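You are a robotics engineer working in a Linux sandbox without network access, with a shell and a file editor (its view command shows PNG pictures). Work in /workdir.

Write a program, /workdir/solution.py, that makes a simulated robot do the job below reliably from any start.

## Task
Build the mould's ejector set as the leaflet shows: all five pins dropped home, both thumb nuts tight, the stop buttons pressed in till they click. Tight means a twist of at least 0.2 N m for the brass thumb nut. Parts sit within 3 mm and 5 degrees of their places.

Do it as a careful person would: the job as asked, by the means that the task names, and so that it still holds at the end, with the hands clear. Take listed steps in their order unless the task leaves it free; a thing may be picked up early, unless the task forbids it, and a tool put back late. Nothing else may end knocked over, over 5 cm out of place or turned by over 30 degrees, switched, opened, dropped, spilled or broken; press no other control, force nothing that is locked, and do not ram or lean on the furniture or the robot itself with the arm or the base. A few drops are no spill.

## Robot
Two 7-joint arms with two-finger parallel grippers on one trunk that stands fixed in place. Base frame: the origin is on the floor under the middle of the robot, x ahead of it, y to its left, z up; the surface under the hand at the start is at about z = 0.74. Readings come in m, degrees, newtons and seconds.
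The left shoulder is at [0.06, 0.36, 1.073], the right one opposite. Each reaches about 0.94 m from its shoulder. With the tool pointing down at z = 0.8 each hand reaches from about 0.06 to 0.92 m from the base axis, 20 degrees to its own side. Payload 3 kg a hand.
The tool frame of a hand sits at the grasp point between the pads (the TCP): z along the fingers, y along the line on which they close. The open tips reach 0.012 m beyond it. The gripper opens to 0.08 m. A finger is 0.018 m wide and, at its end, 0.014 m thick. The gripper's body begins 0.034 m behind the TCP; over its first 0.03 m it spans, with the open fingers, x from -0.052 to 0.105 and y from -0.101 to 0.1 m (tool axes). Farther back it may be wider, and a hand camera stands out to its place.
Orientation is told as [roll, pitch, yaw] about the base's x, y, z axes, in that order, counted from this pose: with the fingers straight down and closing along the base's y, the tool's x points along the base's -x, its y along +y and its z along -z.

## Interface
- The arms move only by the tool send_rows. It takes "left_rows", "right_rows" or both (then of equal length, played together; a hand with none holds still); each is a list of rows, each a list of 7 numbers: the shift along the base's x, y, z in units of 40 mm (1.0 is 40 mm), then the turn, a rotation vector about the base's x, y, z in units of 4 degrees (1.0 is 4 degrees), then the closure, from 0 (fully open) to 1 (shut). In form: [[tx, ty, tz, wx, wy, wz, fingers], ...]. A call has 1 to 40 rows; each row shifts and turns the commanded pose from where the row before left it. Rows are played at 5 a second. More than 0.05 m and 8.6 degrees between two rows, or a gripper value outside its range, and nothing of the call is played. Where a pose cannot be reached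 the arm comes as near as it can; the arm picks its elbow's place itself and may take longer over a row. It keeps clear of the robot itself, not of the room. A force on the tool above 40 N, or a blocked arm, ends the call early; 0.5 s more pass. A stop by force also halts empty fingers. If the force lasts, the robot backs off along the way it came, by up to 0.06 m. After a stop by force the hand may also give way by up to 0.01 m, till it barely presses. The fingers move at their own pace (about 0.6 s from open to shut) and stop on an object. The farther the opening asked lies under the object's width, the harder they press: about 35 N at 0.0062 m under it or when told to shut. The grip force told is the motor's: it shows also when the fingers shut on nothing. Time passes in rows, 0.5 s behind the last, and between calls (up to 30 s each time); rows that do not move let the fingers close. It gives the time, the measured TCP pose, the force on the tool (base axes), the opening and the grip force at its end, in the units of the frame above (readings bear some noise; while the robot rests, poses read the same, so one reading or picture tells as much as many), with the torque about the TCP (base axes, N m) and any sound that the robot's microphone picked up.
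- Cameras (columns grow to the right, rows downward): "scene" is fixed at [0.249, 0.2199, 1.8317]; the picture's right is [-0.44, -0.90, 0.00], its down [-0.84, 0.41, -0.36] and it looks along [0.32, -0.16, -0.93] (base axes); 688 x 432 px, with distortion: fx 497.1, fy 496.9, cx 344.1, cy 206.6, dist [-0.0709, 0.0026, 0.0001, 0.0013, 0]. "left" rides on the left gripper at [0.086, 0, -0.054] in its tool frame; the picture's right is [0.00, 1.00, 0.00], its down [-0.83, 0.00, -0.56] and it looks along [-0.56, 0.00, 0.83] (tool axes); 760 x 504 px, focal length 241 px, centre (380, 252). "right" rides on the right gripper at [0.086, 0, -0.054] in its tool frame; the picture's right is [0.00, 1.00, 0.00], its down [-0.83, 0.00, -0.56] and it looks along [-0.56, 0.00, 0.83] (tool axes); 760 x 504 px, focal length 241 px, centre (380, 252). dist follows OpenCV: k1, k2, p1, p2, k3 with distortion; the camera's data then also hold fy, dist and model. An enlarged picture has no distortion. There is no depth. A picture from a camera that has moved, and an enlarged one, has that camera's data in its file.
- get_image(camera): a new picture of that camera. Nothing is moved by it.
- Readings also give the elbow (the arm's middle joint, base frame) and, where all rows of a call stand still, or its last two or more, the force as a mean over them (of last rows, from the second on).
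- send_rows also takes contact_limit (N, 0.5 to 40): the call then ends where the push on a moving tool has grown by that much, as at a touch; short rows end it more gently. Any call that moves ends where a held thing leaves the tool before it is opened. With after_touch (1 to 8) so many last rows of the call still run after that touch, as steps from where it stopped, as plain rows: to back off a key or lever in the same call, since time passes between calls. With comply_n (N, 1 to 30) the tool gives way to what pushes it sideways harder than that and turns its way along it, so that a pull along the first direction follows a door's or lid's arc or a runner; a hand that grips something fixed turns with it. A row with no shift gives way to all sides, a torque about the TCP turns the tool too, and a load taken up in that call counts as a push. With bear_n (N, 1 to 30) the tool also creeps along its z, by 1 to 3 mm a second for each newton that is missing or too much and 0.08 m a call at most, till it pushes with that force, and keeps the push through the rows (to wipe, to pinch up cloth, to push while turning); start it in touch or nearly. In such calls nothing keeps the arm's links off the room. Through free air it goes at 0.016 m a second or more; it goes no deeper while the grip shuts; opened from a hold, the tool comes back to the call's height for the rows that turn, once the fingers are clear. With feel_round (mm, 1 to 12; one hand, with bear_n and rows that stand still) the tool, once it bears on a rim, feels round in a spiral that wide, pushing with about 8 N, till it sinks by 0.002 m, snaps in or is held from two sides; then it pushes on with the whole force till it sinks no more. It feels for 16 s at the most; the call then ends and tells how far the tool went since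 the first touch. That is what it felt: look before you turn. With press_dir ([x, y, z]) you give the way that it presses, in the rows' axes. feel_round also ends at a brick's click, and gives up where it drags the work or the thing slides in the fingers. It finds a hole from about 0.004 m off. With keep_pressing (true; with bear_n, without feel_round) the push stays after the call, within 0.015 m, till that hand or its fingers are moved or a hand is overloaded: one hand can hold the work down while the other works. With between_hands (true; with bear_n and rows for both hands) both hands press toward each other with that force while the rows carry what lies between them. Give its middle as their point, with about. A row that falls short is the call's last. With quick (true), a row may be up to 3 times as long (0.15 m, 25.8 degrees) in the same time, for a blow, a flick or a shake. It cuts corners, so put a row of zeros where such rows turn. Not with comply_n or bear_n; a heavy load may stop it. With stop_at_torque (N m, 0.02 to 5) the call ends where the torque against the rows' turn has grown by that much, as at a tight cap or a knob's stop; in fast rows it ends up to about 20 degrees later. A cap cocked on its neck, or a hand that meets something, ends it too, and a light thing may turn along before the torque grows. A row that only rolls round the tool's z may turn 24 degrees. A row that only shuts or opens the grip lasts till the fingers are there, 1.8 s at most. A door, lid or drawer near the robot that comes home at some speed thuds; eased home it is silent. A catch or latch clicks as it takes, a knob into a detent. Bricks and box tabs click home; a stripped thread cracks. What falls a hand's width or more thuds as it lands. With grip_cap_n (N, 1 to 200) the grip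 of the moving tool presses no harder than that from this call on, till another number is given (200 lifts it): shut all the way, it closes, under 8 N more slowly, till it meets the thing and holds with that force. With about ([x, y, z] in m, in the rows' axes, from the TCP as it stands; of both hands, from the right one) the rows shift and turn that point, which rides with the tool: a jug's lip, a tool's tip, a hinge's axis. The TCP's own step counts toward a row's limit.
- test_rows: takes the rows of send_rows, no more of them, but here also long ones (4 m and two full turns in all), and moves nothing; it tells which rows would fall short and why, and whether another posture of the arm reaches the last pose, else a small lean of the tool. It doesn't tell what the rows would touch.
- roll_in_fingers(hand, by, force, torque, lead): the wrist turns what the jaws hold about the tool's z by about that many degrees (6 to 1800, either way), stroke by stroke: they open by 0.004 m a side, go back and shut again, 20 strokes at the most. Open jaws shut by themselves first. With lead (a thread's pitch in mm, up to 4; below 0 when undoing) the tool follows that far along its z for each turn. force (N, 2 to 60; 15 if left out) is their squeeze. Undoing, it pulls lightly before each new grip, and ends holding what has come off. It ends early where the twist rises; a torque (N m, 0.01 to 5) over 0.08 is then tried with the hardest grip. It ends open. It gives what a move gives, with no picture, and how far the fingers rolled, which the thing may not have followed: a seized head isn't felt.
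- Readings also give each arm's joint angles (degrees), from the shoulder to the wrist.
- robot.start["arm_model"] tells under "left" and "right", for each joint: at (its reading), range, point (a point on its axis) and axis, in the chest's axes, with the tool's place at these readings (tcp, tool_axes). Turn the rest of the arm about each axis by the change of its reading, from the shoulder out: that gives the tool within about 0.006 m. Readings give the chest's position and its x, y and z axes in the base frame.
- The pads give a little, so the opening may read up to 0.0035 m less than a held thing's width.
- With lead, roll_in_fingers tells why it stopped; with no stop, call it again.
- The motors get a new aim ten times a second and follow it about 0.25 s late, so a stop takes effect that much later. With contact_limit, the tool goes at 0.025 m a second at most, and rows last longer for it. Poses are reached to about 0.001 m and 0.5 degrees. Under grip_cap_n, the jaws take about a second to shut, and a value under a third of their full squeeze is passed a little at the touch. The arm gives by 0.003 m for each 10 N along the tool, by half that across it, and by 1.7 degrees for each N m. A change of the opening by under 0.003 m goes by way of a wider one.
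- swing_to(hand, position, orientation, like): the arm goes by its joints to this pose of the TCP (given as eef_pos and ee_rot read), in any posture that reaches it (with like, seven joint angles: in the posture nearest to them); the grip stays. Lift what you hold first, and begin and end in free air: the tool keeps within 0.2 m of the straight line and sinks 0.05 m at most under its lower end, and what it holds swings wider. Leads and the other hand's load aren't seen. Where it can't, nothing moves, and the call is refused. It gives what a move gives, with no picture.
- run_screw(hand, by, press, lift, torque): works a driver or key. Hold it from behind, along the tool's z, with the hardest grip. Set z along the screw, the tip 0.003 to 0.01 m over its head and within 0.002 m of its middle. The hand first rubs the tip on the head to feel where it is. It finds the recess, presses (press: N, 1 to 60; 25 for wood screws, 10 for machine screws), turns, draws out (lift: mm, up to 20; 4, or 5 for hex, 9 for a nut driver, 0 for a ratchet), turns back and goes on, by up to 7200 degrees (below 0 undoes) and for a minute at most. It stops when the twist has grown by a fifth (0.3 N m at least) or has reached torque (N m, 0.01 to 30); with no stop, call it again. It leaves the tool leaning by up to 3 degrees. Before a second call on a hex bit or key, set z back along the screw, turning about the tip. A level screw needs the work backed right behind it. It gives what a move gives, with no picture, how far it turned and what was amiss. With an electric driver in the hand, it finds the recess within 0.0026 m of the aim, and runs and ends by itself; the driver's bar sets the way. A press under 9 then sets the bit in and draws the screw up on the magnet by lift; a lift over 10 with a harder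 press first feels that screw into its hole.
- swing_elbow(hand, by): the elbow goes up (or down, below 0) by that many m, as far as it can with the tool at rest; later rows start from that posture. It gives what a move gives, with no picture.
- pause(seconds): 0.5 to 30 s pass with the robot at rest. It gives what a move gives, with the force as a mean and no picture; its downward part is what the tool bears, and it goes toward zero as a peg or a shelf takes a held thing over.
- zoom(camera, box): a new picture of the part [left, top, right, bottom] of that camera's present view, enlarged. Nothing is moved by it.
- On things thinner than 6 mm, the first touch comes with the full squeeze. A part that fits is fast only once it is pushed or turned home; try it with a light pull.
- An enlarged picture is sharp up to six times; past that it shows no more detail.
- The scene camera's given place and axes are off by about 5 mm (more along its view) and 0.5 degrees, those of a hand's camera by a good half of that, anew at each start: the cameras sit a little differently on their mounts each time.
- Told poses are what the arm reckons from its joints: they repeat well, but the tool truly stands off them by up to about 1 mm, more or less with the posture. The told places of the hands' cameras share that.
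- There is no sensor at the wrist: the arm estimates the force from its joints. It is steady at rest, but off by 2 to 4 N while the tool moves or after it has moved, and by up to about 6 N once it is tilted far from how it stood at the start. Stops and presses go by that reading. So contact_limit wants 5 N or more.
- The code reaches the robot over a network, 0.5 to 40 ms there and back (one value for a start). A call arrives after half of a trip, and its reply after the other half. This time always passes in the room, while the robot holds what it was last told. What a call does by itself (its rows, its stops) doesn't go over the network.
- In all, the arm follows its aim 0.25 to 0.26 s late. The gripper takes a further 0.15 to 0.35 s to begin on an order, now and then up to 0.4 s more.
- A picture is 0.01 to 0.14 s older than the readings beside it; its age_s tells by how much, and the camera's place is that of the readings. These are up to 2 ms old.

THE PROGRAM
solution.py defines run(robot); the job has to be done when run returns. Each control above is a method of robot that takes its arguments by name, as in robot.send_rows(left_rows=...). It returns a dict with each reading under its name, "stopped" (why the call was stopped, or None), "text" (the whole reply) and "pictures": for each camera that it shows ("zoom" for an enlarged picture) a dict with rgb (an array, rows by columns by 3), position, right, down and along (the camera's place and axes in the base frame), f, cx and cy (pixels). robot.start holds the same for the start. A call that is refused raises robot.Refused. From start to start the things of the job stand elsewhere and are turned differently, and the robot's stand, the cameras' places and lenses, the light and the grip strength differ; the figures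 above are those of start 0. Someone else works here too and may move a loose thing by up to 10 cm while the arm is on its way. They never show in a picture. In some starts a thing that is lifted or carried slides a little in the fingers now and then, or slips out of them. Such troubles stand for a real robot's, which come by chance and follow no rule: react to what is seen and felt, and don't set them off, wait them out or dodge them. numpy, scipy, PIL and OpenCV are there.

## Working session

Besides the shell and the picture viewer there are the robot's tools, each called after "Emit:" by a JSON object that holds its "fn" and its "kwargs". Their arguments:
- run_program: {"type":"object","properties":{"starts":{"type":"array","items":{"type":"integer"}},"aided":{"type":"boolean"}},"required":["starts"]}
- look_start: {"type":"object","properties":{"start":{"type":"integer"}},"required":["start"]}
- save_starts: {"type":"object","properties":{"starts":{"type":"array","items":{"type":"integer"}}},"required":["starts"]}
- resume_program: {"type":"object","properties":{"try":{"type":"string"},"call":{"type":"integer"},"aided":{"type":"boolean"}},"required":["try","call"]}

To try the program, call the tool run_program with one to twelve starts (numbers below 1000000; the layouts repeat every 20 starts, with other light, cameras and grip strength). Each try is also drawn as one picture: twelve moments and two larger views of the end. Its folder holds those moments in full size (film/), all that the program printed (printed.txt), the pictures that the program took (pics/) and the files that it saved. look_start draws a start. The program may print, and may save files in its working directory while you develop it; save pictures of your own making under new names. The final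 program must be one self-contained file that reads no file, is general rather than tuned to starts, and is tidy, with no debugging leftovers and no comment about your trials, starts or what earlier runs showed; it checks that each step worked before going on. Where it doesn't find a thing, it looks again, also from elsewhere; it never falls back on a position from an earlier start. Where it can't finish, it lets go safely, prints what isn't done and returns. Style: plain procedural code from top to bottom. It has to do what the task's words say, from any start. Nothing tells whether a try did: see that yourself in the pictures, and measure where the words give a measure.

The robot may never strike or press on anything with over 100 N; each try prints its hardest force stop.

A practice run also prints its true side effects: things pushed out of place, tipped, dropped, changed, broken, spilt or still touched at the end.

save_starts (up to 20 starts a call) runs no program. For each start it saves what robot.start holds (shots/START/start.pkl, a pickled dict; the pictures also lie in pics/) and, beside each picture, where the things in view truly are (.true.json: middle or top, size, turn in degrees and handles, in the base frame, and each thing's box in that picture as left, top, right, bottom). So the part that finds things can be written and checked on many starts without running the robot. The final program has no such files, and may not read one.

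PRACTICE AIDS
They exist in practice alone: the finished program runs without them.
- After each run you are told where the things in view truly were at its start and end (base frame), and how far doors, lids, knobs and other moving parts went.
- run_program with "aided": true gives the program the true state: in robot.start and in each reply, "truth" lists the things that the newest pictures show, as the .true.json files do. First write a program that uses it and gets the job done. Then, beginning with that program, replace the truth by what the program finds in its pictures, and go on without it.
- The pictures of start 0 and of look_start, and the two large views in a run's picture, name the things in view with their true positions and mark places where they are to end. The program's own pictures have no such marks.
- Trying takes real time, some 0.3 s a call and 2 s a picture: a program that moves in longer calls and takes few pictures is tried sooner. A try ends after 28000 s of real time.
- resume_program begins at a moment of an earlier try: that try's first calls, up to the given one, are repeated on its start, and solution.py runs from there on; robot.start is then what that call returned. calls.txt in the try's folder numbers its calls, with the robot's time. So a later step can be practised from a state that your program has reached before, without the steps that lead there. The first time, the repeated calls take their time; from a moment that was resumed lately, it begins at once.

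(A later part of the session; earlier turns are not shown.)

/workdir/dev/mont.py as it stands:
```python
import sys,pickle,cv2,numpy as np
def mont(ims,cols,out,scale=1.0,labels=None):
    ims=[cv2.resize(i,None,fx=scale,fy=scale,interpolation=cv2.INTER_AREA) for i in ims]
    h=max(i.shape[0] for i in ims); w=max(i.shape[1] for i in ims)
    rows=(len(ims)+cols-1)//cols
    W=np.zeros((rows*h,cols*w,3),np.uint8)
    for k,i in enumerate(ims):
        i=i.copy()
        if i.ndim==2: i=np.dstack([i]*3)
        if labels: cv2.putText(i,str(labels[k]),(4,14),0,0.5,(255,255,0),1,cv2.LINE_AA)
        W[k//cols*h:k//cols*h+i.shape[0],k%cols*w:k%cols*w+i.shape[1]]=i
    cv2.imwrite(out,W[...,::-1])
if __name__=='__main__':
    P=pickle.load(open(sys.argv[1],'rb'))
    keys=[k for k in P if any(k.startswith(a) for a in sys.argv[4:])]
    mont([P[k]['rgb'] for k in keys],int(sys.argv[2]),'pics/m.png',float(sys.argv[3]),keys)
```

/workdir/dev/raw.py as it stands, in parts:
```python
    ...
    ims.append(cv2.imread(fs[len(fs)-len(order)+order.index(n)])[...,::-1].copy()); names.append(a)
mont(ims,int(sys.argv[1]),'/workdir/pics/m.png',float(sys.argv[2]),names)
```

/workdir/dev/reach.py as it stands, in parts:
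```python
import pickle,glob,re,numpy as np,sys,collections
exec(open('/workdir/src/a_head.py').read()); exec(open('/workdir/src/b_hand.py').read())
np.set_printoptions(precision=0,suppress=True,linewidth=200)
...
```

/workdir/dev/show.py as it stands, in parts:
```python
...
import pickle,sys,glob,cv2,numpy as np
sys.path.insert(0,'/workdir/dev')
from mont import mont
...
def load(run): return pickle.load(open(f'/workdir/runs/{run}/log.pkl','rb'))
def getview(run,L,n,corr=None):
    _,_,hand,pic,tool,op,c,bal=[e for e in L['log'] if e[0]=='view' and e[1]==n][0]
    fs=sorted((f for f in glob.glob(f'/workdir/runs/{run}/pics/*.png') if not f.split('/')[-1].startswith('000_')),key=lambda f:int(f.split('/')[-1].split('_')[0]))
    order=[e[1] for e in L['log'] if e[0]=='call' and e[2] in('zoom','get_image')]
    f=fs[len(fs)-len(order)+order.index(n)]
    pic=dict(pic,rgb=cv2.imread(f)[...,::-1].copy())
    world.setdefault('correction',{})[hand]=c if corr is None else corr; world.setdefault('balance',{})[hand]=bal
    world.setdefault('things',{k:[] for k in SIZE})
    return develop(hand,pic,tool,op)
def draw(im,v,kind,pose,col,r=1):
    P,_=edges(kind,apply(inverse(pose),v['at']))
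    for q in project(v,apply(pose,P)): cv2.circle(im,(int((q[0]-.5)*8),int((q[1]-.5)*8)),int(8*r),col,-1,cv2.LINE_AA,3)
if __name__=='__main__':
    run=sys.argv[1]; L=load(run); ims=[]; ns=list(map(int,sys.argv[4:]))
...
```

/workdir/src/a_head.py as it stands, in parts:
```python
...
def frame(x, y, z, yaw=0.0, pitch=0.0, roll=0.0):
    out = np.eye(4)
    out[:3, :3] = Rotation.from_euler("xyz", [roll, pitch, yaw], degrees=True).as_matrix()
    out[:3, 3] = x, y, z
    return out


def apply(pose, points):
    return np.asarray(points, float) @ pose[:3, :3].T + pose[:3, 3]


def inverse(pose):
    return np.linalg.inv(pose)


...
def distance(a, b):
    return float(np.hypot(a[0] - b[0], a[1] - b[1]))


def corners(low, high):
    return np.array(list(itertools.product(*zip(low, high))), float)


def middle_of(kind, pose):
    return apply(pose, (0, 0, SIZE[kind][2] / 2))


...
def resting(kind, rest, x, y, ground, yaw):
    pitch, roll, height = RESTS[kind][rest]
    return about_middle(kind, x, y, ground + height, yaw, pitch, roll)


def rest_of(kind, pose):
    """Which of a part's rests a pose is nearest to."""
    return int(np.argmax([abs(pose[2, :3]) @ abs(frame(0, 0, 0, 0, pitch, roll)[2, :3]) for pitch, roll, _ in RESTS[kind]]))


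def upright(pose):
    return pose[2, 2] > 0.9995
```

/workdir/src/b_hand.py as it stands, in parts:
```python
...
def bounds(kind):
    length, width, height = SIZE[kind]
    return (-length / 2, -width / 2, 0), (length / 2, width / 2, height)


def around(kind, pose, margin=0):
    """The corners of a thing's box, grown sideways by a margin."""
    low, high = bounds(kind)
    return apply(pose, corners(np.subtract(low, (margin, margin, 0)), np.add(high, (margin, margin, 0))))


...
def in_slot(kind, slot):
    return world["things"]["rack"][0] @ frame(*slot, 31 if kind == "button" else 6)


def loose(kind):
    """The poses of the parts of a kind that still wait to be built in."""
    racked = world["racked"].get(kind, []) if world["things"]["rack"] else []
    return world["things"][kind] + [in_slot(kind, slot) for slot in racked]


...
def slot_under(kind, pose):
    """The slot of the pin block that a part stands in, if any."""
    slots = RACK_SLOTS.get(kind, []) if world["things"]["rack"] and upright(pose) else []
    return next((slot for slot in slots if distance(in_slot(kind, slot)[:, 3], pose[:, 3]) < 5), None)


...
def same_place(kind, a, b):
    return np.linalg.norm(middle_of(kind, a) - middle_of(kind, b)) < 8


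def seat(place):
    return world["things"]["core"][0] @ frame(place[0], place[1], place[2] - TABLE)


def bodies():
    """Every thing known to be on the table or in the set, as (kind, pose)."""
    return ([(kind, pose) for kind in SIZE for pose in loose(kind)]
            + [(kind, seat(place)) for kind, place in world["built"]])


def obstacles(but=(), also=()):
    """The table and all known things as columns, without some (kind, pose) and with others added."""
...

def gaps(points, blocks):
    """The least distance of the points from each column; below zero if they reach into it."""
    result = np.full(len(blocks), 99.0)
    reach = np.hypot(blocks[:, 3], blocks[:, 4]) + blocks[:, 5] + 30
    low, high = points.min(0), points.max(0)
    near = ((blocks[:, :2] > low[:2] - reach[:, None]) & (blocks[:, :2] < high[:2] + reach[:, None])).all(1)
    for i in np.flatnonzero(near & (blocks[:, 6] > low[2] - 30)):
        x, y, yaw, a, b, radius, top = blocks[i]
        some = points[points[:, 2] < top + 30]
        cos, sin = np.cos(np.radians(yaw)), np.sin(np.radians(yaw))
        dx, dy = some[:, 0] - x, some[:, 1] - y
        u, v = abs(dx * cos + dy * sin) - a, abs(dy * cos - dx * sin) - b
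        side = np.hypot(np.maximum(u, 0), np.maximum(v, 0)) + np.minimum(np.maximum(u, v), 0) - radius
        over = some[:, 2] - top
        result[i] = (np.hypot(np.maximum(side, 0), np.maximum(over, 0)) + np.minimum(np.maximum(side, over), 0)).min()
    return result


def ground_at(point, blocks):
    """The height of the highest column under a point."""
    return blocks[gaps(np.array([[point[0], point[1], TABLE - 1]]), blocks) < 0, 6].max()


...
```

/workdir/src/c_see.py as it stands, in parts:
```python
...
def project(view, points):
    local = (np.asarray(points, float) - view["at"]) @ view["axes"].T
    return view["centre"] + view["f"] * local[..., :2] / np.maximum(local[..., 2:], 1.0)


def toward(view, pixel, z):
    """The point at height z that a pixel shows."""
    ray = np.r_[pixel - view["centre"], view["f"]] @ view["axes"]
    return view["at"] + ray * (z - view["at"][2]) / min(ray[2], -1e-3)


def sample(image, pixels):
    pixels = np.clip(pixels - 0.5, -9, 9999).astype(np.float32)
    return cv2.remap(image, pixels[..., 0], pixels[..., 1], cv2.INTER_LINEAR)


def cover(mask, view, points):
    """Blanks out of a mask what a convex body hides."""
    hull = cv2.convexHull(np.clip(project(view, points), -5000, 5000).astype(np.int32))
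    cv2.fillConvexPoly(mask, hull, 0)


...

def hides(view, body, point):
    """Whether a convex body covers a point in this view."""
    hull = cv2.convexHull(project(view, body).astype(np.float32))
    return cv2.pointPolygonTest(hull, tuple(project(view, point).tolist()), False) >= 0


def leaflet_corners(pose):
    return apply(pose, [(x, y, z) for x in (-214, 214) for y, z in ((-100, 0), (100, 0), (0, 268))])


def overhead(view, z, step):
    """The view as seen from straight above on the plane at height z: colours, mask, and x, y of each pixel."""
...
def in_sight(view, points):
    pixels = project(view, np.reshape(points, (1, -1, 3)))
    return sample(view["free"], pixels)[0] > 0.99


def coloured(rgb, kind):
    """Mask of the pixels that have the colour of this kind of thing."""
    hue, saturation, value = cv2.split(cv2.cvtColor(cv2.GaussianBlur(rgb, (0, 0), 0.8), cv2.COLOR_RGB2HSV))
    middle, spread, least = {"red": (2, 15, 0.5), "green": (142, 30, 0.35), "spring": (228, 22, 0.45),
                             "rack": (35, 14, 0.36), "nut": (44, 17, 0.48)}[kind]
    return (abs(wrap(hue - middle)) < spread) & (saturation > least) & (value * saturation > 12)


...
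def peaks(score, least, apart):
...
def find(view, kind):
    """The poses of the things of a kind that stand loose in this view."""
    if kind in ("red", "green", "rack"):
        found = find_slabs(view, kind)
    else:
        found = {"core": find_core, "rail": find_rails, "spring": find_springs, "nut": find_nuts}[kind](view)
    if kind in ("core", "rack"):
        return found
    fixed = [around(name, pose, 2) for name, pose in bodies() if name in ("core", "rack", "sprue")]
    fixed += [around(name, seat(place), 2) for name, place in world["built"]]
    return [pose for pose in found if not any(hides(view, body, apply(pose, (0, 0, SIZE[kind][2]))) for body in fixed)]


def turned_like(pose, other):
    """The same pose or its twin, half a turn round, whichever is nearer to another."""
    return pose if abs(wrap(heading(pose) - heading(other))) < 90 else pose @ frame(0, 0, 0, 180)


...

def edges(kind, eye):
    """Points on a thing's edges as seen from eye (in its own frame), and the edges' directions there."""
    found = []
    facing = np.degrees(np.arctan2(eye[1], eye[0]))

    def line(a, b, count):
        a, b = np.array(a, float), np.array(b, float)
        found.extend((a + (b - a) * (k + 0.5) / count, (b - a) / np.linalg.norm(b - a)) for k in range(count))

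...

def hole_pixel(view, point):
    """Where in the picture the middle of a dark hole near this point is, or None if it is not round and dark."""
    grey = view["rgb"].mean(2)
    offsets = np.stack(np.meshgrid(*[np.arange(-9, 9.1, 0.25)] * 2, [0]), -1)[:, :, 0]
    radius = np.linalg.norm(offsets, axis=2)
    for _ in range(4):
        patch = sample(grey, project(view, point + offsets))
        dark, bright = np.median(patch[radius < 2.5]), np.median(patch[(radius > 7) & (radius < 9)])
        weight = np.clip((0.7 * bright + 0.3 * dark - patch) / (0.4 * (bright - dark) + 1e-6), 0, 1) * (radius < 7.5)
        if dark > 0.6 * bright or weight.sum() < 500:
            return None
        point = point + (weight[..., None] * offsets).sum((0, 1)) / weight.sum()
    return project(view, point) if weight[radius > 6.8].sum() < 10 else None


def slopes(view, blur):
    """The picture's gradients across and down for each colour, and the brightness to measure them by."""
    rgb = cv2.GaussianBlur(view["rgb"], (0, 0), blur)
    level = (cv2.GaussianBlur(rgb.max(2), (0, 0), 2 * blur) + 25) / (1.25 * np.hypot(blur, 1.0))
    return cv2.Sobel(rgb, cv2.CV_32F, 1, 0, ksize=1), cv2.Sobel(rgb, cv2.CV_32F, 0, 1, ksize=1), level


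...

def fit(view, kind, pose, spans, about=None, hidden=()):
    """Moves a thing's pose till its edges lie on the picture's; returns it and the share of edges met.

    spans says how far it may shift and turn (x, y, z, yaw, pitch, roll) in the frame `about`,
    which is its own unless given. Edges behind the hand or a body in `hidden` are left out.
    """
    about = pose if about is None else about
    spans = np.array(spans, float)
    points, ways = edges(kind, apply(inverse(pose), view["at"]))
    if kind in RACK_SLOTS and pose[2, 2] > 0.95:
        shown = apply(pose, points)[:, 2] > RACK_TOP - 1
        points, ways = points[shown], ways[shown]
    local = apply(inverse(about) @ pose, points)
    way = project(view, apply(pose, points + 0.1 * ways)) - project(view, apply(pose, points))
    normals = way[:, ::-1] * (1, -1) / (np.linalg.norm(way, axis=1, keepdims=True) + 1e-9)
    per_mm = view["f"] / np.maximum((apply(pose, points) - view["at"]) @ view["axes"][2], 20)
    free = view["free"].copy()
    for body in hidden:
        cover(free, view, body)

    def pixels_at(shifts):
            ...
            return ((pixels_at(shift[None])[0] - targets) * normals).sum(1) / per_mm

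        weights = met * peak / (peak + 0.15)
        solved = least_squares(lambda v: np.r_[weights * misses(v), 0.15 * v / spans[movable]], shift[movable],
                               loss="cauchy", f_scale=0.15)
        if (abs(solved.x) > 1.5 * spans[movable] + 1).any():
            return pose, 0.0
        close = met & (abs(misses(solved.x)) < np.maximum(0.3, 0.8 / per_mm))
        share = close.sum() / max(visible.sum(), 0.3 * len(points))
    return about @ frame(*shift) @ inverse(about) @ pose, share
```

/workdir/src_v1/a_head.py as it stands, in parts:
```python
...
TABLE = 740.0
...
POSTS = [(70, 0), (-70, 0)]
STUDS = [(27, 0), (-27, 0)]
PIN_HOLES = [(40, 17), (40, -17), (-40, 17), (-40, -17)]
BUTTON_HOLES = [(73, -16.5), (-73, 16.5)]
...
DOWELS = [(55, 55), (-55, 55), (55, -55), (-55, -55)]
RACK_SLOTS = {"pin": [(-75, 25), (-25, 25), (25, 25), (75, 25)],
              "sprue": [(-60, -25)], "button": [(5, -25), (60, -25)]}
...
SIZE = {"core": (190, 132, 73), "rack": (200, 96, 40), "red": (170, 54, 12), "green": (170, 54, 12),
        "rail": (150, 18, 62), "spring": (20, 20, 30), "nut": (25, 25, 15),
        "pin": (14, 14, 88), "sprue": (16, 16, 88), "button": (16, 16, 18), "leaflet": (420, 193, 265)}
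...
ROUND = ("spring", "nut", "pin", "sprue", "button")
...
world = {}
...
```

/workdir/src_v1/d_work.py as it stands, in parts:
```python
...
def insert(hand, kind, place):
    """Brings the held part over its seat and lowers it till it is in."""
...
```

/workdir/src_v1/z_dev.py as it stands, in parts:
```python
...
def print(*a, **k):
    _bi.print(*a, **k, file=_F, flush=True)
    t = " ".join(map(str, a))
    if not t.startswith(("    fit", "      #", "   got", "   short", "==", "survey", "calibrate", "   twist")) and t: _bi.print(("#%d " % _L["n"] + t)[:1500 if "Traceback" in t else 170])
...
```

```bash
cd /workdir && python3 - <<'E'
s=open('src/c_see.py').read()

# ---- edges for any face up
a=s.index('def edges(kind, eye):'); b=s.index('def hole_pixel(')
s=s[:a]+'''def edges(kind, pose, eye):
    """Points on a thing's edges as seen from eye, and the edges' directions there, in its own frame."""
    found, eye = [], apply(inverse(pose), eye)
    facing = np.degrees(np.arctan2(eye[1], eye[0]))

    def line(a, b, count):
        a, b = np.array(a, float), np.array(b, float)
        found.extend((a + (b - a) * (k + 0.5) / count, (b - a) / np.linalg.norm(b - a)) for k in range(count))

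    def rim(x, y, z, radius, count, span=360.0):
        for angle in np.radians(facing + span * ((np.arange(count) + 0.5) / count - 0.5)):
            found.append(((x + radius * np.cos(angle), y + radius * np.sin(angle), z), (-np.sin(angle), np.cos(angle), 0)))

    def flanks(radius, z0, z1, count):
        for side in (-1, 1):
            angle = np.radians(facing) + side * np.arccos(min(radius / max(np.hypot(eye[0], eye[1]), 1e-6), 1))
            line((radius * np.cos(angle), radius * np.sin(angle), z0), (radius * np.cos(angle), radius * np.sin(angle), z1), count)

    length, _, height = SIZE[kind]
    up, lying = pose[2, :3], abs(pose[2, 2]) < 0.7
    if kind in ROUND:
        rim(0, 0, height, length / 2 - 0.8 * (kind == "nut"), *((16, 150) if lying else (40, 360)))
    else:
        box = corners(*bounds(kind))
        face = box[np.sort(np.argsort(box @ (up * (abs(up) == abs(up).max())))[4:])][[0, 1, 3, 2, 0]]
        for a, b in zip(face, face[1:]):
            line(a, b, max(10, int(np.linalg.norm(b - a) / 5)))
    circles = {"core": [(x, y, 4.7) for x, y in PIN_HOLES] + [(0, 0, 5.7)],
               "red": [(x, y, 7.7) for x, y in PIN_HOLES] + [(0, 0, 8.7)] + [(x, y, 5.5) for x, y in POSTS],
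               "green": [(x, y, 5.4) for x, y in POSTS] + [(x, y, 3.5) for x, y in STUDS] + [(x, y, 3.2) for x, y in BUTTON_HOLES],
               "rail": [(55, 0, 4.6), (-55, 0, 4.6)], "nut": [(0, 0, 3.5)]}
    for x, y, radius in [] if lying else circles.get(kind, []):
        rim(x, y, height, radius, 24)
    for x, y in DOWELS if kind == "core" else []:
        rim(x, y, height + 14, 3.3, 16)
    if lying or np.hypot(eye[0], eye[1]) > 0.45 * (eye[2] - height):
        if kind == "nut":
            rim(0, 0, 5, 12.5, 16, 150)
        if kind == "button":
            rim(0, 0, 9, 8, 24, 160)
            flanks(8, 9, 18, 6)
        if kind in PINS:
            rim(0, 0, 82, length / 2, 16, 160)
            rim(0, 0, 0.5, length / 2 - 3.5, 12, 130)
            flanks(length / 2 - 3, 3, 70, 16)
    return np.array([point for point, _ in found], float), np.array([way for _, way in found], float)


'''+s[b:]

s=s.replace('''def slopes(view, blur):
    """The picture's gradients across and down for each colour, and the brightness to measure them by."""
    rgb = cv2.GaussianBlur(view["rgb"], (0, 0), blur)''','''def slopes(rgb, blur):
    """A picture's gradients across and down for each colour, and the brightness to measure them by."""
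    rgb = cv2.GaussianBlur(rgb, (0, 0), blur)''')
s=s.replace('slopes(view, ','slopes(view["rgb"], ')

s=s.replace('''    spans says how far it may shift and turn (x, y, z, yaw, pitch, roll) in the frame `about`,
    which is its own unless given. Edges behind the hand or a body in `hidden` are left out.
    """
    about = pose if about is None else about
    spans = np.array(spans, float)
    points, ways = edges(kind, apply(inverse(pose), view["at"]))
    if kind in RACK_SLOTS and pose[2, 2] > 0.95:
''','''    spans says how far it may shift and turn (x, y, z, yaw, pitch, roll) in the frame `about`, a level
    one at its middle unless given. Edges behind the hand or a body in `hidden` are left out.
    """
    about = frame(*middle_of(kind, pose)) if about is None else about
    spans = np.array(spans, float)
    points, ways = edges(kind, pose, view["at"])
    if slot_under(kind, pose):
''')

s+='''

def patches(view, kind):
    """The convex outlines, in pixels, of the patches of a kind's colour."""
    free = view["free"].copy()
    for leaflet in world["things"]["leaflet"]:
        cover(free, view, leaflet_corners(leaflet))
    mask = (coloured(view["rgb"], kind) * free).astype(np.uint8)
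    mask = cv2.morphologyEx(mask, cv2.MORPH_OPEN, np.ones((3, 3), np.uint8))
    gap = 2 * int(view["f"] / 200) + 3
    mask = cv2.morphologyEx(mask, cv2.MORPH_CLOSE, np.ones((gap, gap), np.uint8))
    outlines = cv2.findContours(mask, cv2.RETR_EXTERNAL, cv2.CHAIN_APPROX_SIMPLE)[0]
    return [cv2.convexHull(outline)[:, 0] + 0.5 for outline in outlines if cv2.contourArea(outline) > 60]


def fit_outline(view, kind, pose, outline, movable):
    """Moves a painted part's pose till it fills an outline; returns it and the mean misfit."""
    angles = np.radians(np.arange(0, 360, 7.5))
    compass = np.array([np.cos(angles), np.sin(angles)])
    body = corners(*bounds(kind))
    if kind == "spring":
        body = np.array([(r * x, r * y, z) for r, z in ((8.5, 0), (10, 2), (10, 28), (8.5, 30)) for x, y in compass.T])
    about, shift = frame(*middle_of(kind, pose)), np.zeros(6)
    per_mm = view["f"] / max((about[:3, 3] - view["at"]) @ view["axes"][2], 20)
    inner = cv2.erode(view["free"], np.ones((9, 9)), borderValue=0)
    shown = sample(inner, outline[(outline @ compass).argmax(0)][None])[0] > 0.99
    if shown.sum() < 24:
        return pose, np.inf

    def moved(values):
        shift[movable] = values
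        return about @ frame(*shift) @ inverse(about) @ pose

    def misses(values):
        reach = (project(view, apply(moved(values), body)) @ compass).max(0) - (outline @ compass).max(0)
        return np.r_[reach[shown] / per_mm, 0.01 * values]

    solved = least_squares(misses, np.zeros(len(movable)), loss="soft_l1", f_scale=0.4, max_nfev=30)
    return moved(solved.x), abs(solved.fun[:shown.sum()]).mean()


def refine(view, kind, pose, reach):
    """A loose part's exact pose in a close view, or None if it is not within reach of where it was."""
    turns = kind not in ROUND or not upright(pose)
    level = abs(pose[2, :3]).max() > 0.999
    if kind == "spring" or (kind in PAINTED and not level):
        middle = project(view, middle_of(kind, pose))
        outlines = sorted(patches(view, kind), key=lambda outline: distance(outline.mean(0), middle))
        if not outlines:
            return None
        seen, misfit = fit_outline(view, kind, pose, outlines[0], [0, 1, 3][:2 + turns])
        return seen if misfit < 0.8 and distance(seen[:, 3], pose[:, 3]) < 2 * reach else None
    seen, share = fit(view, kind, pose, (reach, reach, 0, turns * 0.6 * reach, 0, 0))
    return seen if share > {"rail": 0.6, "red": 0.5}.get(kind, 0.36) else None


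# ---------------------------------------------------------------- finding a part that has strayed

def grounds():
    """The heights of the flat tops on which a part could have landed."""
    tops = [pose[2, 3] + SIZE[kind][2] for kind, pose in bodies() if SIZE[kind][1] > 50 and kind != "leaflet" and upright(pose)]
    return sorted({TABLE, *np.round(tops)})


def study(view, kind, outline, blocks):
    """The pose of the painted part that fills an outline: at rest on something flat, or else leaning."""
    middle, (a, b), angle = cv2.minAreaRect(outline.astype(np.float32))
    way = np.array([np.cos(np.radians(angle + 90 * (a < b))), np.sin(np.radians(angle + 90 * (a < b)))])
    options = [(None, np.inf)]
    for ground, (rest, (_, _, height)) in itertools.product(grounds(), enumerate(RESTS[kind])):
        point, ahead = (toward(view, middle + k * way, ground + height) for k in (0, 1))
        if abs(ground_at(point, blocks) - ground) < 2:
            pose = resting(kind, rest, *point[:2], ground, np.degrees(np.arctan2(*(ahead - point)[1::-1])))
            options.append(fit_outline(view, kind, pose, outline, [0, 1] if kind in ROUND and not rest else [0, 1, 3]))
    pose, misfit = min(options, key=lambda option: option[1])
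    if pose is not None and kind != "spring" and (misfit > 0.8 or refine(view, kind, pose, 3) is None):
        pose, misfit = fit_outline(view, kind, pose, outline, [0, 1, 2, 3, 4, 5])
    return pose if misfit < 1 and middle_of(kind, pose)[2] > TABLE else None


def hunt(view, kind, rest, ground, step=1.2):
    """The poses, best first, at which a view shows edges like those of a part in this rest on this ground."""
    flat = resting(kind, rest, 0, 0, 0, 0)
    points, ways = edges(kind, flat, (0, 0, 1e4))
    points, ways = apply(flat, points), ways @ flat[:3, :3].T
    rgb, free, grid = overhead(view, ground + np.median(points[:, 2]), step)
    across, down, level = slopes(rgb, 1.0)
    steep = np.array([np.linalg.norm(down * np.cos(a) - across * np.sin(a), axis=2) / level for a in np.arange(12) * np.pi / 12])
    steep = np.maximum(steep - np.roll(steep, 6, 0), 0)
    border = int(abs(points).max() * 1.5 / step) + 1
    steep = np.pad(steep / (steep + 0.15) * free, ((0, 0), (border, border), (border, border))).astype(np.float32)
    yaws = np.arange(0, 180, 2) if kind not in ROUND else np.arange(0, 360, 3) if rest else [0]
    best, turn = np.zeros(free.shape, np.float32), np.zeros(free.shape)
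    for yaw in yaws:
        places = np.round(apply(frame(0, 0, 0, yaw), points) / step).astype(int) + border
        lines = np.round((np.degrees(np.arctan2(ways[:, 1], ways[:, 0])) + yaw) / 15).astype(int) % 12
        score = sum(steep[k, y:y + free.shape[0], x:x + free.shape[1]] for k, (x, y, _) in zip(lines, places)) / len(points)
        turn[score > best] = yaw
        best = np.maximum(best, score)
    found = sorted(peaks(best, 0.3, 11), key=lambda top: -best[tuple(top)])
    return [resting(kind, rest, *grid[i, j], ground, turn[i, j]) for i, j in found[:6]]


def examine(view, kind):
    """The exact poses of the parts of a kind that lie loose in a close view, however and on whatever."""
    others = [(name, pose) for name in SIZE if name != kind for pose in loose(name)]
    others += [(name, seat(place)) for name, place in world["built"]]
    blocks = obstacles(but=[(kind, pose) for pose in loose(kind)])
    if kind in PAINTED:
        found = [study(view, kind, outline, blocks) for outline in patches(view, kind)]
    else:
        rough = [in_slot(kind, slot) for slot in RACK_SLOTS.get(kind, [])]
        rough += [pose for ground in grounds() for rest in range(len(RESTS[kind])) for pose in hunt(view, kind, rest, ground)
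                  if abs(ground_at(middle_of(kind, pose), blocks) - ground) < 2]
        found = [refine(view, kind, pose, 3) for pose in rough if in_sight(view, middle_of(kind, pose)).all()]
    return [pose for pose in found if pose is not None
            and not any(name in ROUND + (kind,) and hides(view, around(name, other), middle_of(kind, pose)) for name, other in others)]
'''
open('src/c_see.py','w').write(s)
s=open('src/b_hand.py').read()
s=s.replace('middle_of(kind, b)) < 8','middle_of(kind, b)) < 15')
open('src/b_hand.py','w').write(s)
s=open('dev/show.py').read()
s=s.replace("edges(kind,apply(inverse(pose),v['at']))","edges(kind,pose,v['at'])").replace("world.setdefault('things',{k:[] for k in SIZE})","world.setdefault('things',{k:[] for k in SIZE}); world.setdefault('built',[]); world.setdefault('racked',{})")
open('dev/show.py','w').write(s)
E
cat > dev/t3.py <<'E'
"""refine on the old inspect / pre-grasp views, against the truth"""
import sys,time,collections; sys.path.insert(0,'/workdir/dev')
from show import *
NAME={'spring':'spring','nut':'nut','red':'red','green':'green','rail':'rail','pin':'ejector','sprue':'sprue','button':'button','core':'core'}
def truth_near(L,n,kind,p):
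    T=[t for e in L['log'] if e[0]=='call' and e[1]==n for t in e[4].get('truth',[]) if NAME[kind] in t['name']]
    T.sort(key=lambda t:distance(1000*np.array(t['centre']),p)); return T[0] if T else None
def setworld(L,n):
    k=max(k for k in L['snap'] if k<=n); import copy
    world.update(copy.deepcopy(L['snap'][k])); world.update(failed=[],upset=False,held=None)
if __name__=='__main__':
  kinds=sys.argv[1].split(',')
  for run in sorted(glob.glob('/workdir/runs/024_*')):
    run=run.split('/')[-1]; L=load(run)
    for e in L['log']:
        if e[0]=='fit' and e[2] in kinds and e[5] is None and e[4][2]==0 and e[1]>min(L['snap']):
            setworld(L,e[1]); v=getview(run,L,e[1]); kind=e[2]; t=truth_near(L,e[1],kind,e[3][:,3])
            if kind=='spring':
                middle=project(v,middle_of(kind,e[3])); o=sorted(patches(v,kind),key=lambda o:distance(o.mean(0),middle))
                if not o: print(run,e[1],'no patch'); continue
                p,m=fit_outline(v,kind,e[3],o[0],[0,1]); s=study(v,kind,o[0],obstacles(but=[(kind,q) for q in loose(kind)]))
                print(run,e[1],e[4][0],'misfit %.2f'%m,'err',p[:2,3]-1000*np.array(t['centre'][:2]),'old',e[7][:2,3]-1000*np.array(t['centre'][:2]),t['tilt'],None if s is None else (rest_of(kind,s),middle_of(kind,s)))
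            else:
                p,sh=fit(v,kind,e[3],e[4]); print(run,e[1],kind,e[4][0],'share %.2f old %.2f'%(sh,e[8]),'err',p[:2,3]-1000*np.array(t['centre'][:2]),'old',e[7][:2,3]-1000*np.array(t['centre'][:2]))
E
python3 dev/t3.py spring
```

```text
024_start22 30 5 misfit 0.20 err [-0.19 -0.23] old [-0.23 -0.49] 0 (0, array([ 515.81, -256.24,  755.  ]))
024_start22 32 3 misfit 0.26 err [-0.57  0.16] old [-2.16  0.56] 0 (0, array([ 515.42, -255.84,  755.  ]))
024_start22 50 5 misfit 0.26 err [0.36 0.4 ] old [-0.73  1.08] 0 (0, array([ 527.36, -459.61,  755.  ]))
024_start22 52 3 misfit 0.36 err [-0.28  0.85] old [-1.09  1.37] 0 (0, array([ 526.72, -459.15,  755.  ]))
024_start23 30 5 misfit 0.21 err [ 0.29 -0.72] old [ 0.29 -0.64] 0 (0, array([ 505.29, -336.73,  755.  ]))
024_start23 32 3 misfit 0.29 err [ 0.17 -0.15] old [-0.87  0.29] 0 (0, array([ 505.17, -336.15,  755.  ]))
024_start23 46 5 misfit 0.20 err [ 0.62 -1.01] old [ 0.32 -0.93] 0 (0, array([468.62, -67.02, 755.  ]))
024_start23 48 3 misfit 0.25 err [ 0.24 -0.45] old [-1.18 -0.1 ] 0 (0, array([468.24, -66.45, 755.  ]))
024_start24 33 5 misfit 0.26 err [0.55 0.62] old [0.41 0.78] 0 (0, array([612.55,   3.61, 755.  ]))
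024_start24 35 3 misfit 2.76 err [2.96 0.75] old [-0.87  0.13] 0 None
024_start24 49 5 misfit 0.27 err [0.48 0.01] old [ 0.53 -0.61] 0 (0, array([ 495.48, -154.99,  755.  ]))
024_start24 51 3 misfit 0.29 err [0.39 0.44] old [0.25 0.07] 0 (0, array([ 495.39, -154.56,  755.  ]))
024_start26 30 5 misfit 0.22 err [0.31 0.14] old [-0.08  0.35] 0 (0, array([ 394.31, -242.85,  755.  ]))
024_start26 32 3 misfit 0.26 err [ 0.11 -0.47] old [-1.36 -0.4 ] 0 (0, array([ 394.1 , -243.47,  755.  ]))
024_start26 48 5 misfit 0.37 err [-0.3  -0.15] old [-0.19  0.35] 0 (0, array([539.7 ,  98.85, 755.  ]))
024_start26 50 3 misfit 0.43 err [-0.96 -0.47] old [-0.62 -0.05] 0 (0, array([539.04,  98.53, 755.  ]))
024_start27 33 5 misfit 0.21 err [-0.03 -0.78] old [-0.2  -1.18] 0 (0, array([ 540.98, -508.79,  755.  ]))
024_start27 35 3 misfit 0.27 err [ 0.03 -0.74] old [-0.81 -1.43] 0 (0, array([ 541.03, -508.74,  755.  ]))
024_start27 53 5 misfit 0.25 err [-0.08 -1.06] old [-0.22 -1.7 ] 0 (0, array([ 649.92, -347.06,  755.  ]))
024_start27 55 3 misfit 0.38 err [-0.09 -1.3 ] old [-0.78 -1.94] 0 (0, array([ 649.91, -347.3 ,  755.  ]))
024_start32 34 5 misfit 0.23 err [-0.38  0.46] old [-0.71  0.98] 0 (0, array([ 752.62, -104.53,  755.  ]))
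024_start32 36 3 misfit 0.30 err [-0.74  0.27] old [-0.98  0.34] 0 (0, array([ 752.26, -104.73,  755.  ]))
024_start32 56 5 misfit 0.24 err [-0.51 -0.48] old [-0.64 -0.25] 0 (0, array([764.49,  58.52, 755.  ]))
024_start32 58 3 misfit 0.54 err [-0.18  0.08] old [-0.96  0.03] 0 (0, array([764.82,  59.08, 755.  ]))
024_start33 33 5 misfit 0.27 err [0.68 0.16] old [0.03 0.54] 0 (0, array([426.69,  15.15, 755.  ]))
024_start33 35 3 misfit 0.37 err [-0.25 -0.02] old [-0.23  0.02] 0 (0, array([425.75,  14.98, 755.  ]))
024_start34 30 5 misfit 0.26 err [-0.05  0.23] old [-1.04  0.44] 0 (0, array([ 318.96, -147.77,  755.  ]))
024_start34 32 3 misfit 0.30 err [ 0.23 -0.15] old [-0.5   0.22] 0 (0, array([ 319.23, -148.15,  755.  ]))
024_start34 47 5 misfit 0.14 err [0.26 0.12] old [0.17 0.25] 0 (0, array([406.25, 139.11, 755.  ]))
024_start34 49 3 misfit 0.19 err [-0.35  0.19] old [-0.92  1.55] 0 (0, array([405.65, 139.19, 755.  ]))
024_start36 30 5 misfit 0.30 err [-0.08 -0.06] old [ 0.23 -0.04] 0 (0, array([ 619.92, -342.07,  755.  ]))
024_start36 32 3 misfit 0.26 err [-0.14  0.42] old [-1.01  0.29] 0 (0, array([ 619.86, -341.58,  755.  ]))
024_start36 42 5 misfit 0.30 err [-0.12 -0.35] old [-0.23  0.01] 0 (0, array([494.87, -78.34, 755.  ]))
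024_start36 44 3 misfit 0.32 err [-0.64 -1.01] old [-0.54 -1.  ] 0 (0, array([494.36, -79.  , 755.  ]))
024_start36 72 5 misfit 2.76 err [-3.16 -0.74] old [-2.8  -5.32] 90 (1, array([ 689.78, -355.78,  750.  ]))
024_start36 74 3 misfit 2.70 err [-6.46 -2.11] old [-4.86 -1.63] 90 (1, array([ 688.94, -355.45,  750.  ]))
024_start36 76 5 misfit 2.85 err [-3.14 -1.04] old [-2.39 -4.68] 90 (1, array([ 689.66, -355.83,  750.  ]))
024_start36 78 3 misfit 2.66 err [-6.18 -2.08] old [-5.42 -5.  ] 90 (1, array([ 689.17, -355.48,  750.  ]))
024_start36 85 5 misfit 2.46 err [-3.73 -0.78] old [-1.26  2.21] 90 (1, array([ 692.72, -376.8 ,  750.  ]))
024_start36 87 3 misfit 1.00 err [-7.18 -1.58] old [-3.64 -1.17] 90 (1, array([ 691.83, -376.75,  750.  ]))
024_start36 89 5 misfit 2.46 err [-4.17 -0.99] old [-0.4  -0.34] 90 (1, array([ 692.51, -376.77,  750.  ]))
024_start36 91 3 misfit 0.87 err [-6.94 -1.97] old [-4.8  -1.76] 90 (1, array([ 692.05, -376.86,  750.  ]))
024_start36 98 5 misfit 2.42 err [-3.95 -1.22] old [-3.08 -0.14] 90 (1, array([ 692.85, -376.82,  750.  ]))
024_start36 100 3 misfit 0.80 err [-6.7  -1.57] old [-4.45 -1.73] 90 (1, array([ 692.59, -376.49,  750.  ]))
024_start36 107 5 misfit 2.93 err [-3.97 -0.59] old [-5.11  1.77] 90 (1, array([ 698.25, -400.54,  750.  ]))
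024_start36 109 no patch
024_start37 30 5 misfit 0.32 err [ 1.16 -0.45] old [ 1.08 -0.16] 0 (0, array([ 578.16, -527.46,  755.  ]))
024_start37 32 3 misfit 0.35 err [ 0.61 -0.38] old [-0.37  0.12] 0 (0, array([ 577.61, -527.38,  755.  ]))
024_start37 51 5 misfit 0.22 err [0.17 0.54] old [0.54 0.71] 0 (0, array([ 779.16, -409.46,  755.  ]))
024_start37 53 3 misfit 0.27 err [0.16 0.48] old [-0.08 -0.24] 0 (0, array([ 779.16, -409.52,  755.  ]))
024_start38 30 5 misfit 0.24 err [ 0.32 -0.06] old [ 0.02 -0.31] 0 (0, array([ 650.32, -112.05,  755.  ]))
024_start38 32 3 misfit 0.24 err [-0.6  -0.33] old [-1.7  -0.72] 0 (0, array([ 649.4 , -112.33,  755.  ]))
024_start38 50 5 misfit 0.23 err [0.72 0.  ] old [0.93 0.36] 0 (0, array([ 353.71, -204.99,  755.  ]))
024_start38 52 3 misfit 0.38 err [-0.22 -0.14] old [-0.78 -0.65] 0 (0, array([ 352.78, -205.14,  755.  ]))
024_start39 30 5 misfit 0.33 err [0.32 0.22] old [-0.53  0.4 ] 0 (0, array([ 578.32, -452.78,  755.  ]))
024_start39 32 3 misfit 0.28 err [-0.19  0.7 ] old [-1.12  0.98] 0 (0, array([ 577.81, -452.3 ,  755.  ]))
024_start39 56 5 misfit 0.27 err [ 0.38 -0.06] old [-0.26 -0.25] 0 (0, array([694.38, 120.94, 755.  ]))
024_start39 58 3 misfit 0.28 err [ 0.32 -0.16] old [-0.84 -0.2 ] 0 (0, array([694.32, 120.84, 755.  ]))
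```

```bash
cd /workdir && cat > /tmp/m.py <<'E'
import sys; sys.path.insert(0,'/workdir/dev')
from t3 import *
ims=[]
for a in sys.argv[2:]:
    run,n=a.split(':'); n=int(n); run=run.replace('s','_start'); L=load(run); setworld(L,n); v=getview(run,L,n)
    im=v['raw']['rgb'].copy(); ims.append(im.copy())
    im[coloured(v['rgb'],sys.argv[1])]//=2; im[...,1][coloured(v['rgb'],sys.argv[1])]+=120
    for o in patches(v,sys.argv[1]): cv2.polylines(im,[o.astype(np.int32)],True,(255,255,0),1)
    ims.append(im)
mont(ims,2,'/workdir/pics/m.png',0.7,None)
E
cp /tmp/m.py dev/mask.py; sed -n 1,30p dev/mont.py; python3 dev/mask.py spring 024s24:35 024s36:109 024s32:58
```

```text
import sys,pickle,cv2,numpy as np
def mont(ims,cols,out,scale=1.0,labels=None):
    ims=[cv2.resize(i,None,fx=scale,fy=scale,interpolation=cv2.INTER_AREA) for i in ims]
    h=max(i.shape[0] for i in ims); w=max(i.shape[1] for i in ims)
    rows=(len(ims)+cols-1)//cols
    W=np.zeros((rows*h,cols*w,3),np.uint8)
    for k,i in enumerate(ims):
        i=i.copy()
        if i.ndim==2: i=np.dstack([i]*3)
        if labels: cv2.putText(i,str(labels[k]),(4,14),0,0.5,(255,255,0),1,cv2.LINE_AA)
        W[k//cols*h:k//cols*h+i.shape[0],k%cols*w:k%cols*w+i.shape[1]]=i
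    cv2.imwrite(out,W[...,::-1])
if __name__=='__main__':
    P=pickle.load(open(sys.argv[1],'rb'))
    keys=[k for k in P if any(k.startswith(a) for a in sys.argv[4:])]
    mont([P[k]['rgb'] for k in keys],int(sys.argv[2]),'pics/m.png',float(sys.argv[3]),keys)
```

View /workdir/pics/m.png

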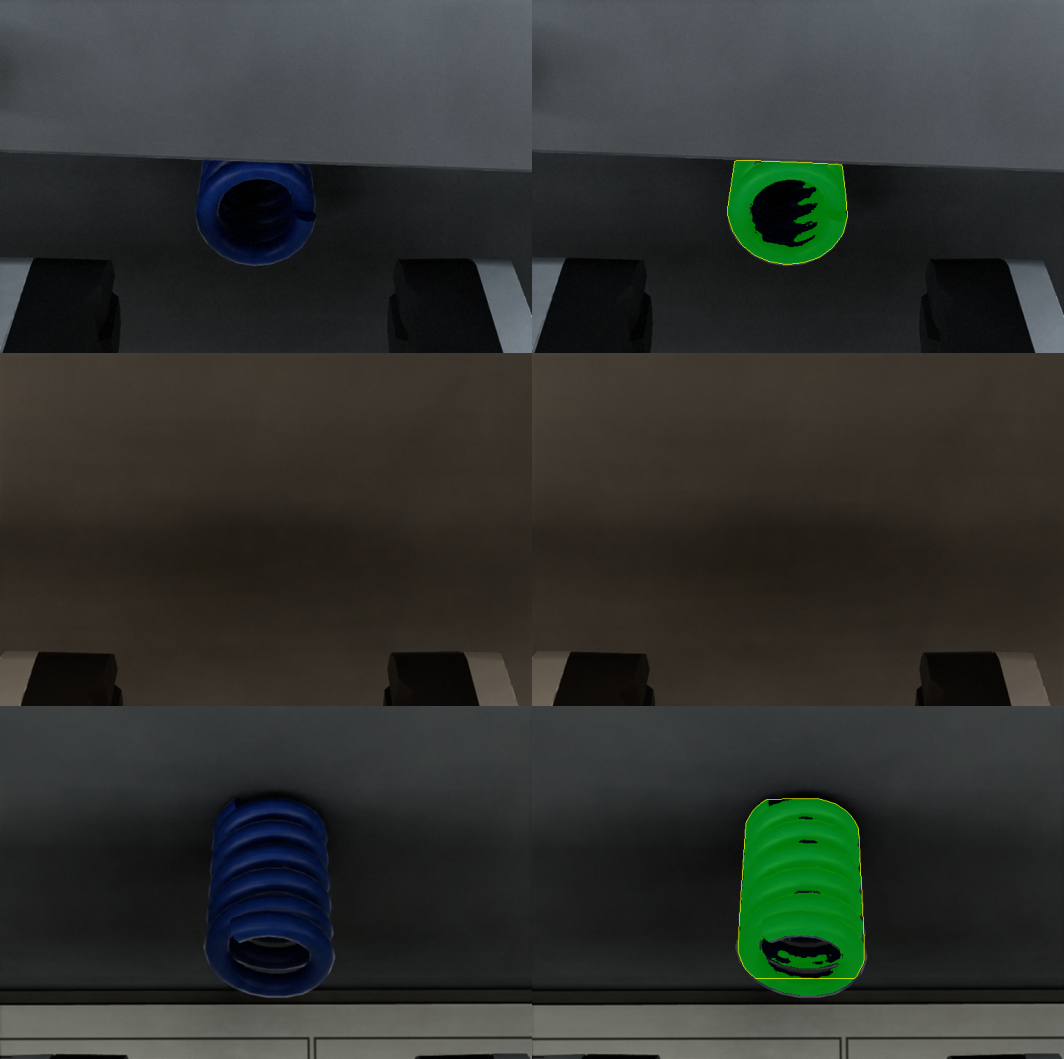

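```bash
cd /workdir && python3 - <<'E'
s=open('src/b_hand.py').read()
a=s.index('def gaps(points, blocks):'); b=s.index('def ground_at(')
s=s[:a]+'''def beyond(points, block):
    """How far each point is from a column; below zero inside it."""
    x, y, yaw, a, b, radius, top = block
    cos, sin = np.cos(np.radians(yaw)), np.sin(np.radians(yaw))
    dx, dy, over = points[..., 0] - x, points[..., 1] - y, points[..., 2] - top
    u, v = abs(dx * cos + dy * sin) - a, abs(dy * cos - dx * sin) - b
    side = np.hypot(np.maximum(u, 0), np.maximum(v, 0)) + np.minimum(np.maximum(u, v), 0) - radius
    return np.hypot(np.maximum(side, 0), np.maximum(over, 0)) + np.minimum(np.maximum(side, over), 0)


def gaps(points, blocks):
    """The least distance of the points from each column that is near them."""
    result = np.full(len(blocks), 99.0)
    reach = np.hypot(blocks[:, 3], blocks[:, 4]) + blocks[:, 5] + 30
    low, high = points.min(0), points.max(0)
    near = ((blocks[:, :2] > low[:2] - reach[:, None]) & (blocks[:, :2] < high[:2] + reach[:, None])).all(1)
    for i in np.flatnonzero(near & (blocks[:, 6] > low[2] - 30)):
        result[i] = beyond(points[points[:, 2] < blocks[i, 6] + 30], blocks[i]).min()
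    return result


'''+s[b:]
open('src/b_hand.py','w').write(s)

s=open('src/c_see.py').read()
a=s.index('def hides(view, body, point):'); b=s.index('def leaflet_corners(')
s=s[:a]+'''def unhidden(view, points, blocks):
    """Which of the points no column hides from the camera."""
    points = np.reshape(points, (-1, 3))
    paths = points + (view["at"] - points) * np.linspace(0.01, 0.7, 40)[:, None, None]
    return np.all([beyond(paths, block).min(0) > 0 for block in blocks], axis=0)


'''+s[b:]
a=s.index('    fixed = [around(name, pose, 2) for name, pose in bodies()'); b=s.index('def turned_like(')
s=s[:a]+'''    movable = [(name, pose) for name in FREE_STANDING[2:] + ("leaflet",) for pose in loose(name)]
    return [pose for pose in found if unhidden(view, apply(pose, (0, 0, SIZE[kind][2])), obstacles(but=movable)).all()]


'''+s[b:]
s=s.replace('def fit(view, kind, pose, spans, about=None, hidden=()):','def fit(view, kind, pose, spans, about=None):')
s=s.replace("Edges behind the hand or a body in `hidden` are left out.","Edges behind the hand or another thing are left out.")
a=s.index('    if slot_under(kind, pose):\n        shown'); b=s.index('    local = apply(inverse(about) @ pose, points)')
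s=s[:a]+'''    shown = unhidden(view, apply(pose, points), obstacles(but=[(kind, pose)]))
    if shown.sum() < 12:
        return pose, 0.0
    points, ways, free = points[shown], ways[shown], view["free"]
'''+s[b:]
s=s.replace('''    free = view["free"].copy()
    for body in hidden:
        cover(free, view, body)
''','')
s=s.replace('max(visible.sum(), 0.3 * len(points))','max(visible.sum(), 0.3 * len(shown))')
s=s.replace('''    free = view["free"].copy()
    for leaflet in world["things"]["leaflet"]:
        cover(free, view, leaflet_corners(leaflet))
    mask = (coloured(view["rgb"], kind) * free).astype(np.uint8)
''','''    mask = (coloured(view["rgb"], kind) * view["free"]).astype(np.uint8)
''')
s=s.replace('''    if shown.sum() < 24:
        return pose, np.inf
''','''    outermost = apply(pose, body)[(project(view, apply(pose, body)) @ compass).argmax(0)]
    shown &= unhidden(view, outermost, obstacles(but=[(kind, other) for other in loose(kind)]))
    if shown.sum() < 18:
        return pose, np.inf
''')
a=s.index('    others = [(name, pose) for name in SIZE if name != kind'); b=s.index('    blocks = obstacles(but=[(kind, pose) for pose in loose(kind)])')
s=s[:a]+s[b:]
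a=s.index('    return [pose for pose in found if pose is not None\n')
s=s[:a]+'''    return [pose for pose in found if pose is not None and unhidden(view, middle_of(kind, pose) + (0, 0, 5), blocks).all()]
'''
open('src/c_see.py','w').write(s)
E
python3 dev/t3.py spring | awk '{ if ($5>0.4 || /None/ || /patch/) print }'; python3 dev/t3.py nut,button,pin,sprue,rail,red,green > /tmp/o.txt; python3 - <<'E'
import re,collections,numpy as np
D=collections.defaultdict(list)
for l in open('/tmp/o.txt'):
    w=l.replace('[',' ').replace(']',' ').split()
    D[(w[2],w[3])].append([float(w[5]),float(w[7]),np.hypot(float(w[9]),float(w[10])),np.hypot(float(w[12]),float(w[13])),w[0],w[1]])
for k,v in sorted(D.items()):
    a=np.array([x[:4] for x in v]); print(k,len(a),'share',np.sort(a[:,0])[:4],np.median(a[:,0]),'old',np.sort(a[:,1])[:3],'err',a[:,2].mean().round(2),a[:,2].max().round(1),'old',a[:,3].mean().round(2),a[:,3].max().round(1),[x[4:] for x in sorted(v)[:2]])
E
```

```text
024_start26 50 3 misfit 0.43 err [-0.96 -0.47] old [-0.62 -0.05] 0 (0, array([539.04,  98.53, 755.  ]))
024_start36 72 5 misfit 2.76 err [-3.16 -0.74] old [-2.8  -5.32] 90 (1, array([ 689.78, -355.78,  750.  ]))
024_start36 74 3 misfit 2.70 err [-6.46 -2.11] old [-4.86 -1.63] 90 (1, array([ 688.94, -355.45,  750.  ]))
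024_start36 76 5 misfit 2.85 err [-3.14 -1.04] old [-2.39 -4.68] 90 (1, array([ 689.66, -355.83,  750.  ]))
024_start36 78 3 misfit 2.66 err [-6.18 -2.08] old [-5.42 -5.  ] 90 (1, array([ 689.17, -355.48,  750.  ]))
024_start36 85 5 misfit 2.46 err [-3.73 -0.78] old [-1.26  2.21] 90 (1, array([ 692.72, -376.8 ,  750.  ]))
024_start36 87 3 misfit 1.00 err [-7.18 -1.58] old [-3.64 -1.17] 90 (1, array([ 691.83, -376.75,  750.  ]))
024_start36 89 5 misfit 2.46 err [-4.17 -0.99] old [-0.4  -0.34] 90 (1, array([ 692.51, -376.77,  750.  ]))
024_start36 91 3 misfit 0.87 err [-6.94 -1.97] old [-4.8  -1.76] 90 (1, array([ 692.05, -376.86,  750.  ]))
024_start36 98 5 misfit 2.42 err [-3.95 -1.22] old [-3.08 -0.14] 90 (1, array([ 692.85, -376.82,  750.  ]))
024_start36 100 3 misfit 0.80 err [-6.7  -1.57] old [-4.45 -1.73] 90 (1, array([ 692.59, -376.49,  750.  ]))
024_start36 107 5 misfit 2.93 err [-3.97 -0.59] old [-5.11  1.77] 90 (1, array([ 698.25, -400.54,  750.  ]))
024_start36 109 no patch
('button', '3') 20 share [0.63 0.64 0.64 0.64] 0.67 old [0.58 0.58 0.59] err 0.72 1.4 old 0.72 1.4 [['024_start38', '348'], ['024_start27', '358']]
('green', '3') 10 share [0.62 0.75 0.76 0.78] 0.8400000000000001 old [0.62 0.75 0.77] err 0.73 1.5 old 0.73 1.5 [['024_start39', '202'], ['024_start27', '196']]
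('green', '5') 10 share [0.65 0.72 0.74 0.8 ] 0.835 old [0.66 0.72 0.74] err 1.09 2.8 old 1.07 2.8 [['024_start23', '177'], ['024_start38', '184']]
('nut', '3') 21 share [0.   0.79 0.79 0.8 ] 0.84 old [0.   0.45 0.45] err 3.79 64.5 old 4.0 64.5 [['024_start37', '289'], ['024_start27', '290']]
('nut', '5') 21 share [0.53 0.59 0.61 0.62] 0.78 old [0.48 0.48 0.48] err 0.64 1.5 old 0.86 1.8 [['024_start39', '302'], ['024_start26', '307']]
('pin', '3') 40 share [0.64 0.65 0.66 0.66] 0.81 old [0.65 0.65 0.66] err 0.72 1.7 old 0.72 1.7 [['024_start32', '156'], ['024_start38', '127']]
('rail', '3') 18 share [0.77 0.77 0.8  0.82] 0.915 old [0.77 0.78 0.8 ] err 0.83 1.6 old 0.83 1.6 [['024_start32', '444'], ['024_start32', '424']]
('rail', '5') 19 share [0.82 0.84 0.85 0.86] 0.94 old [0.8  0.84 0.85] err 0.7 2.2 old 0.71 2.2 [['024_start38', '407'], ['024_start26', '414']]
('red', '3') 12 share [0.75 0.79 0.83 0.84] 0.91 old [0.76 0.79 0.82] err 0.78 1.4 old 0.79 1.4 [['024_start32', '95'], ['024_start32', '73']]
('red', '5') 12 share [0.73 0.73 0.77 0.78] 0.8 old [0.73 0.76 0.76] err 0.74 1.3 old 0.74 1.3 [['024_start38', '66'], ['024_start23', '67']]
('sprue', '3') 10 share [0.62 0.78 0.81 0.82] 0.83 old [0.62 0.81 0.81] err 0.56 1.0 old 0.56 0.9 [['024_start23', '157'], ['024_start34', '164']]
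```

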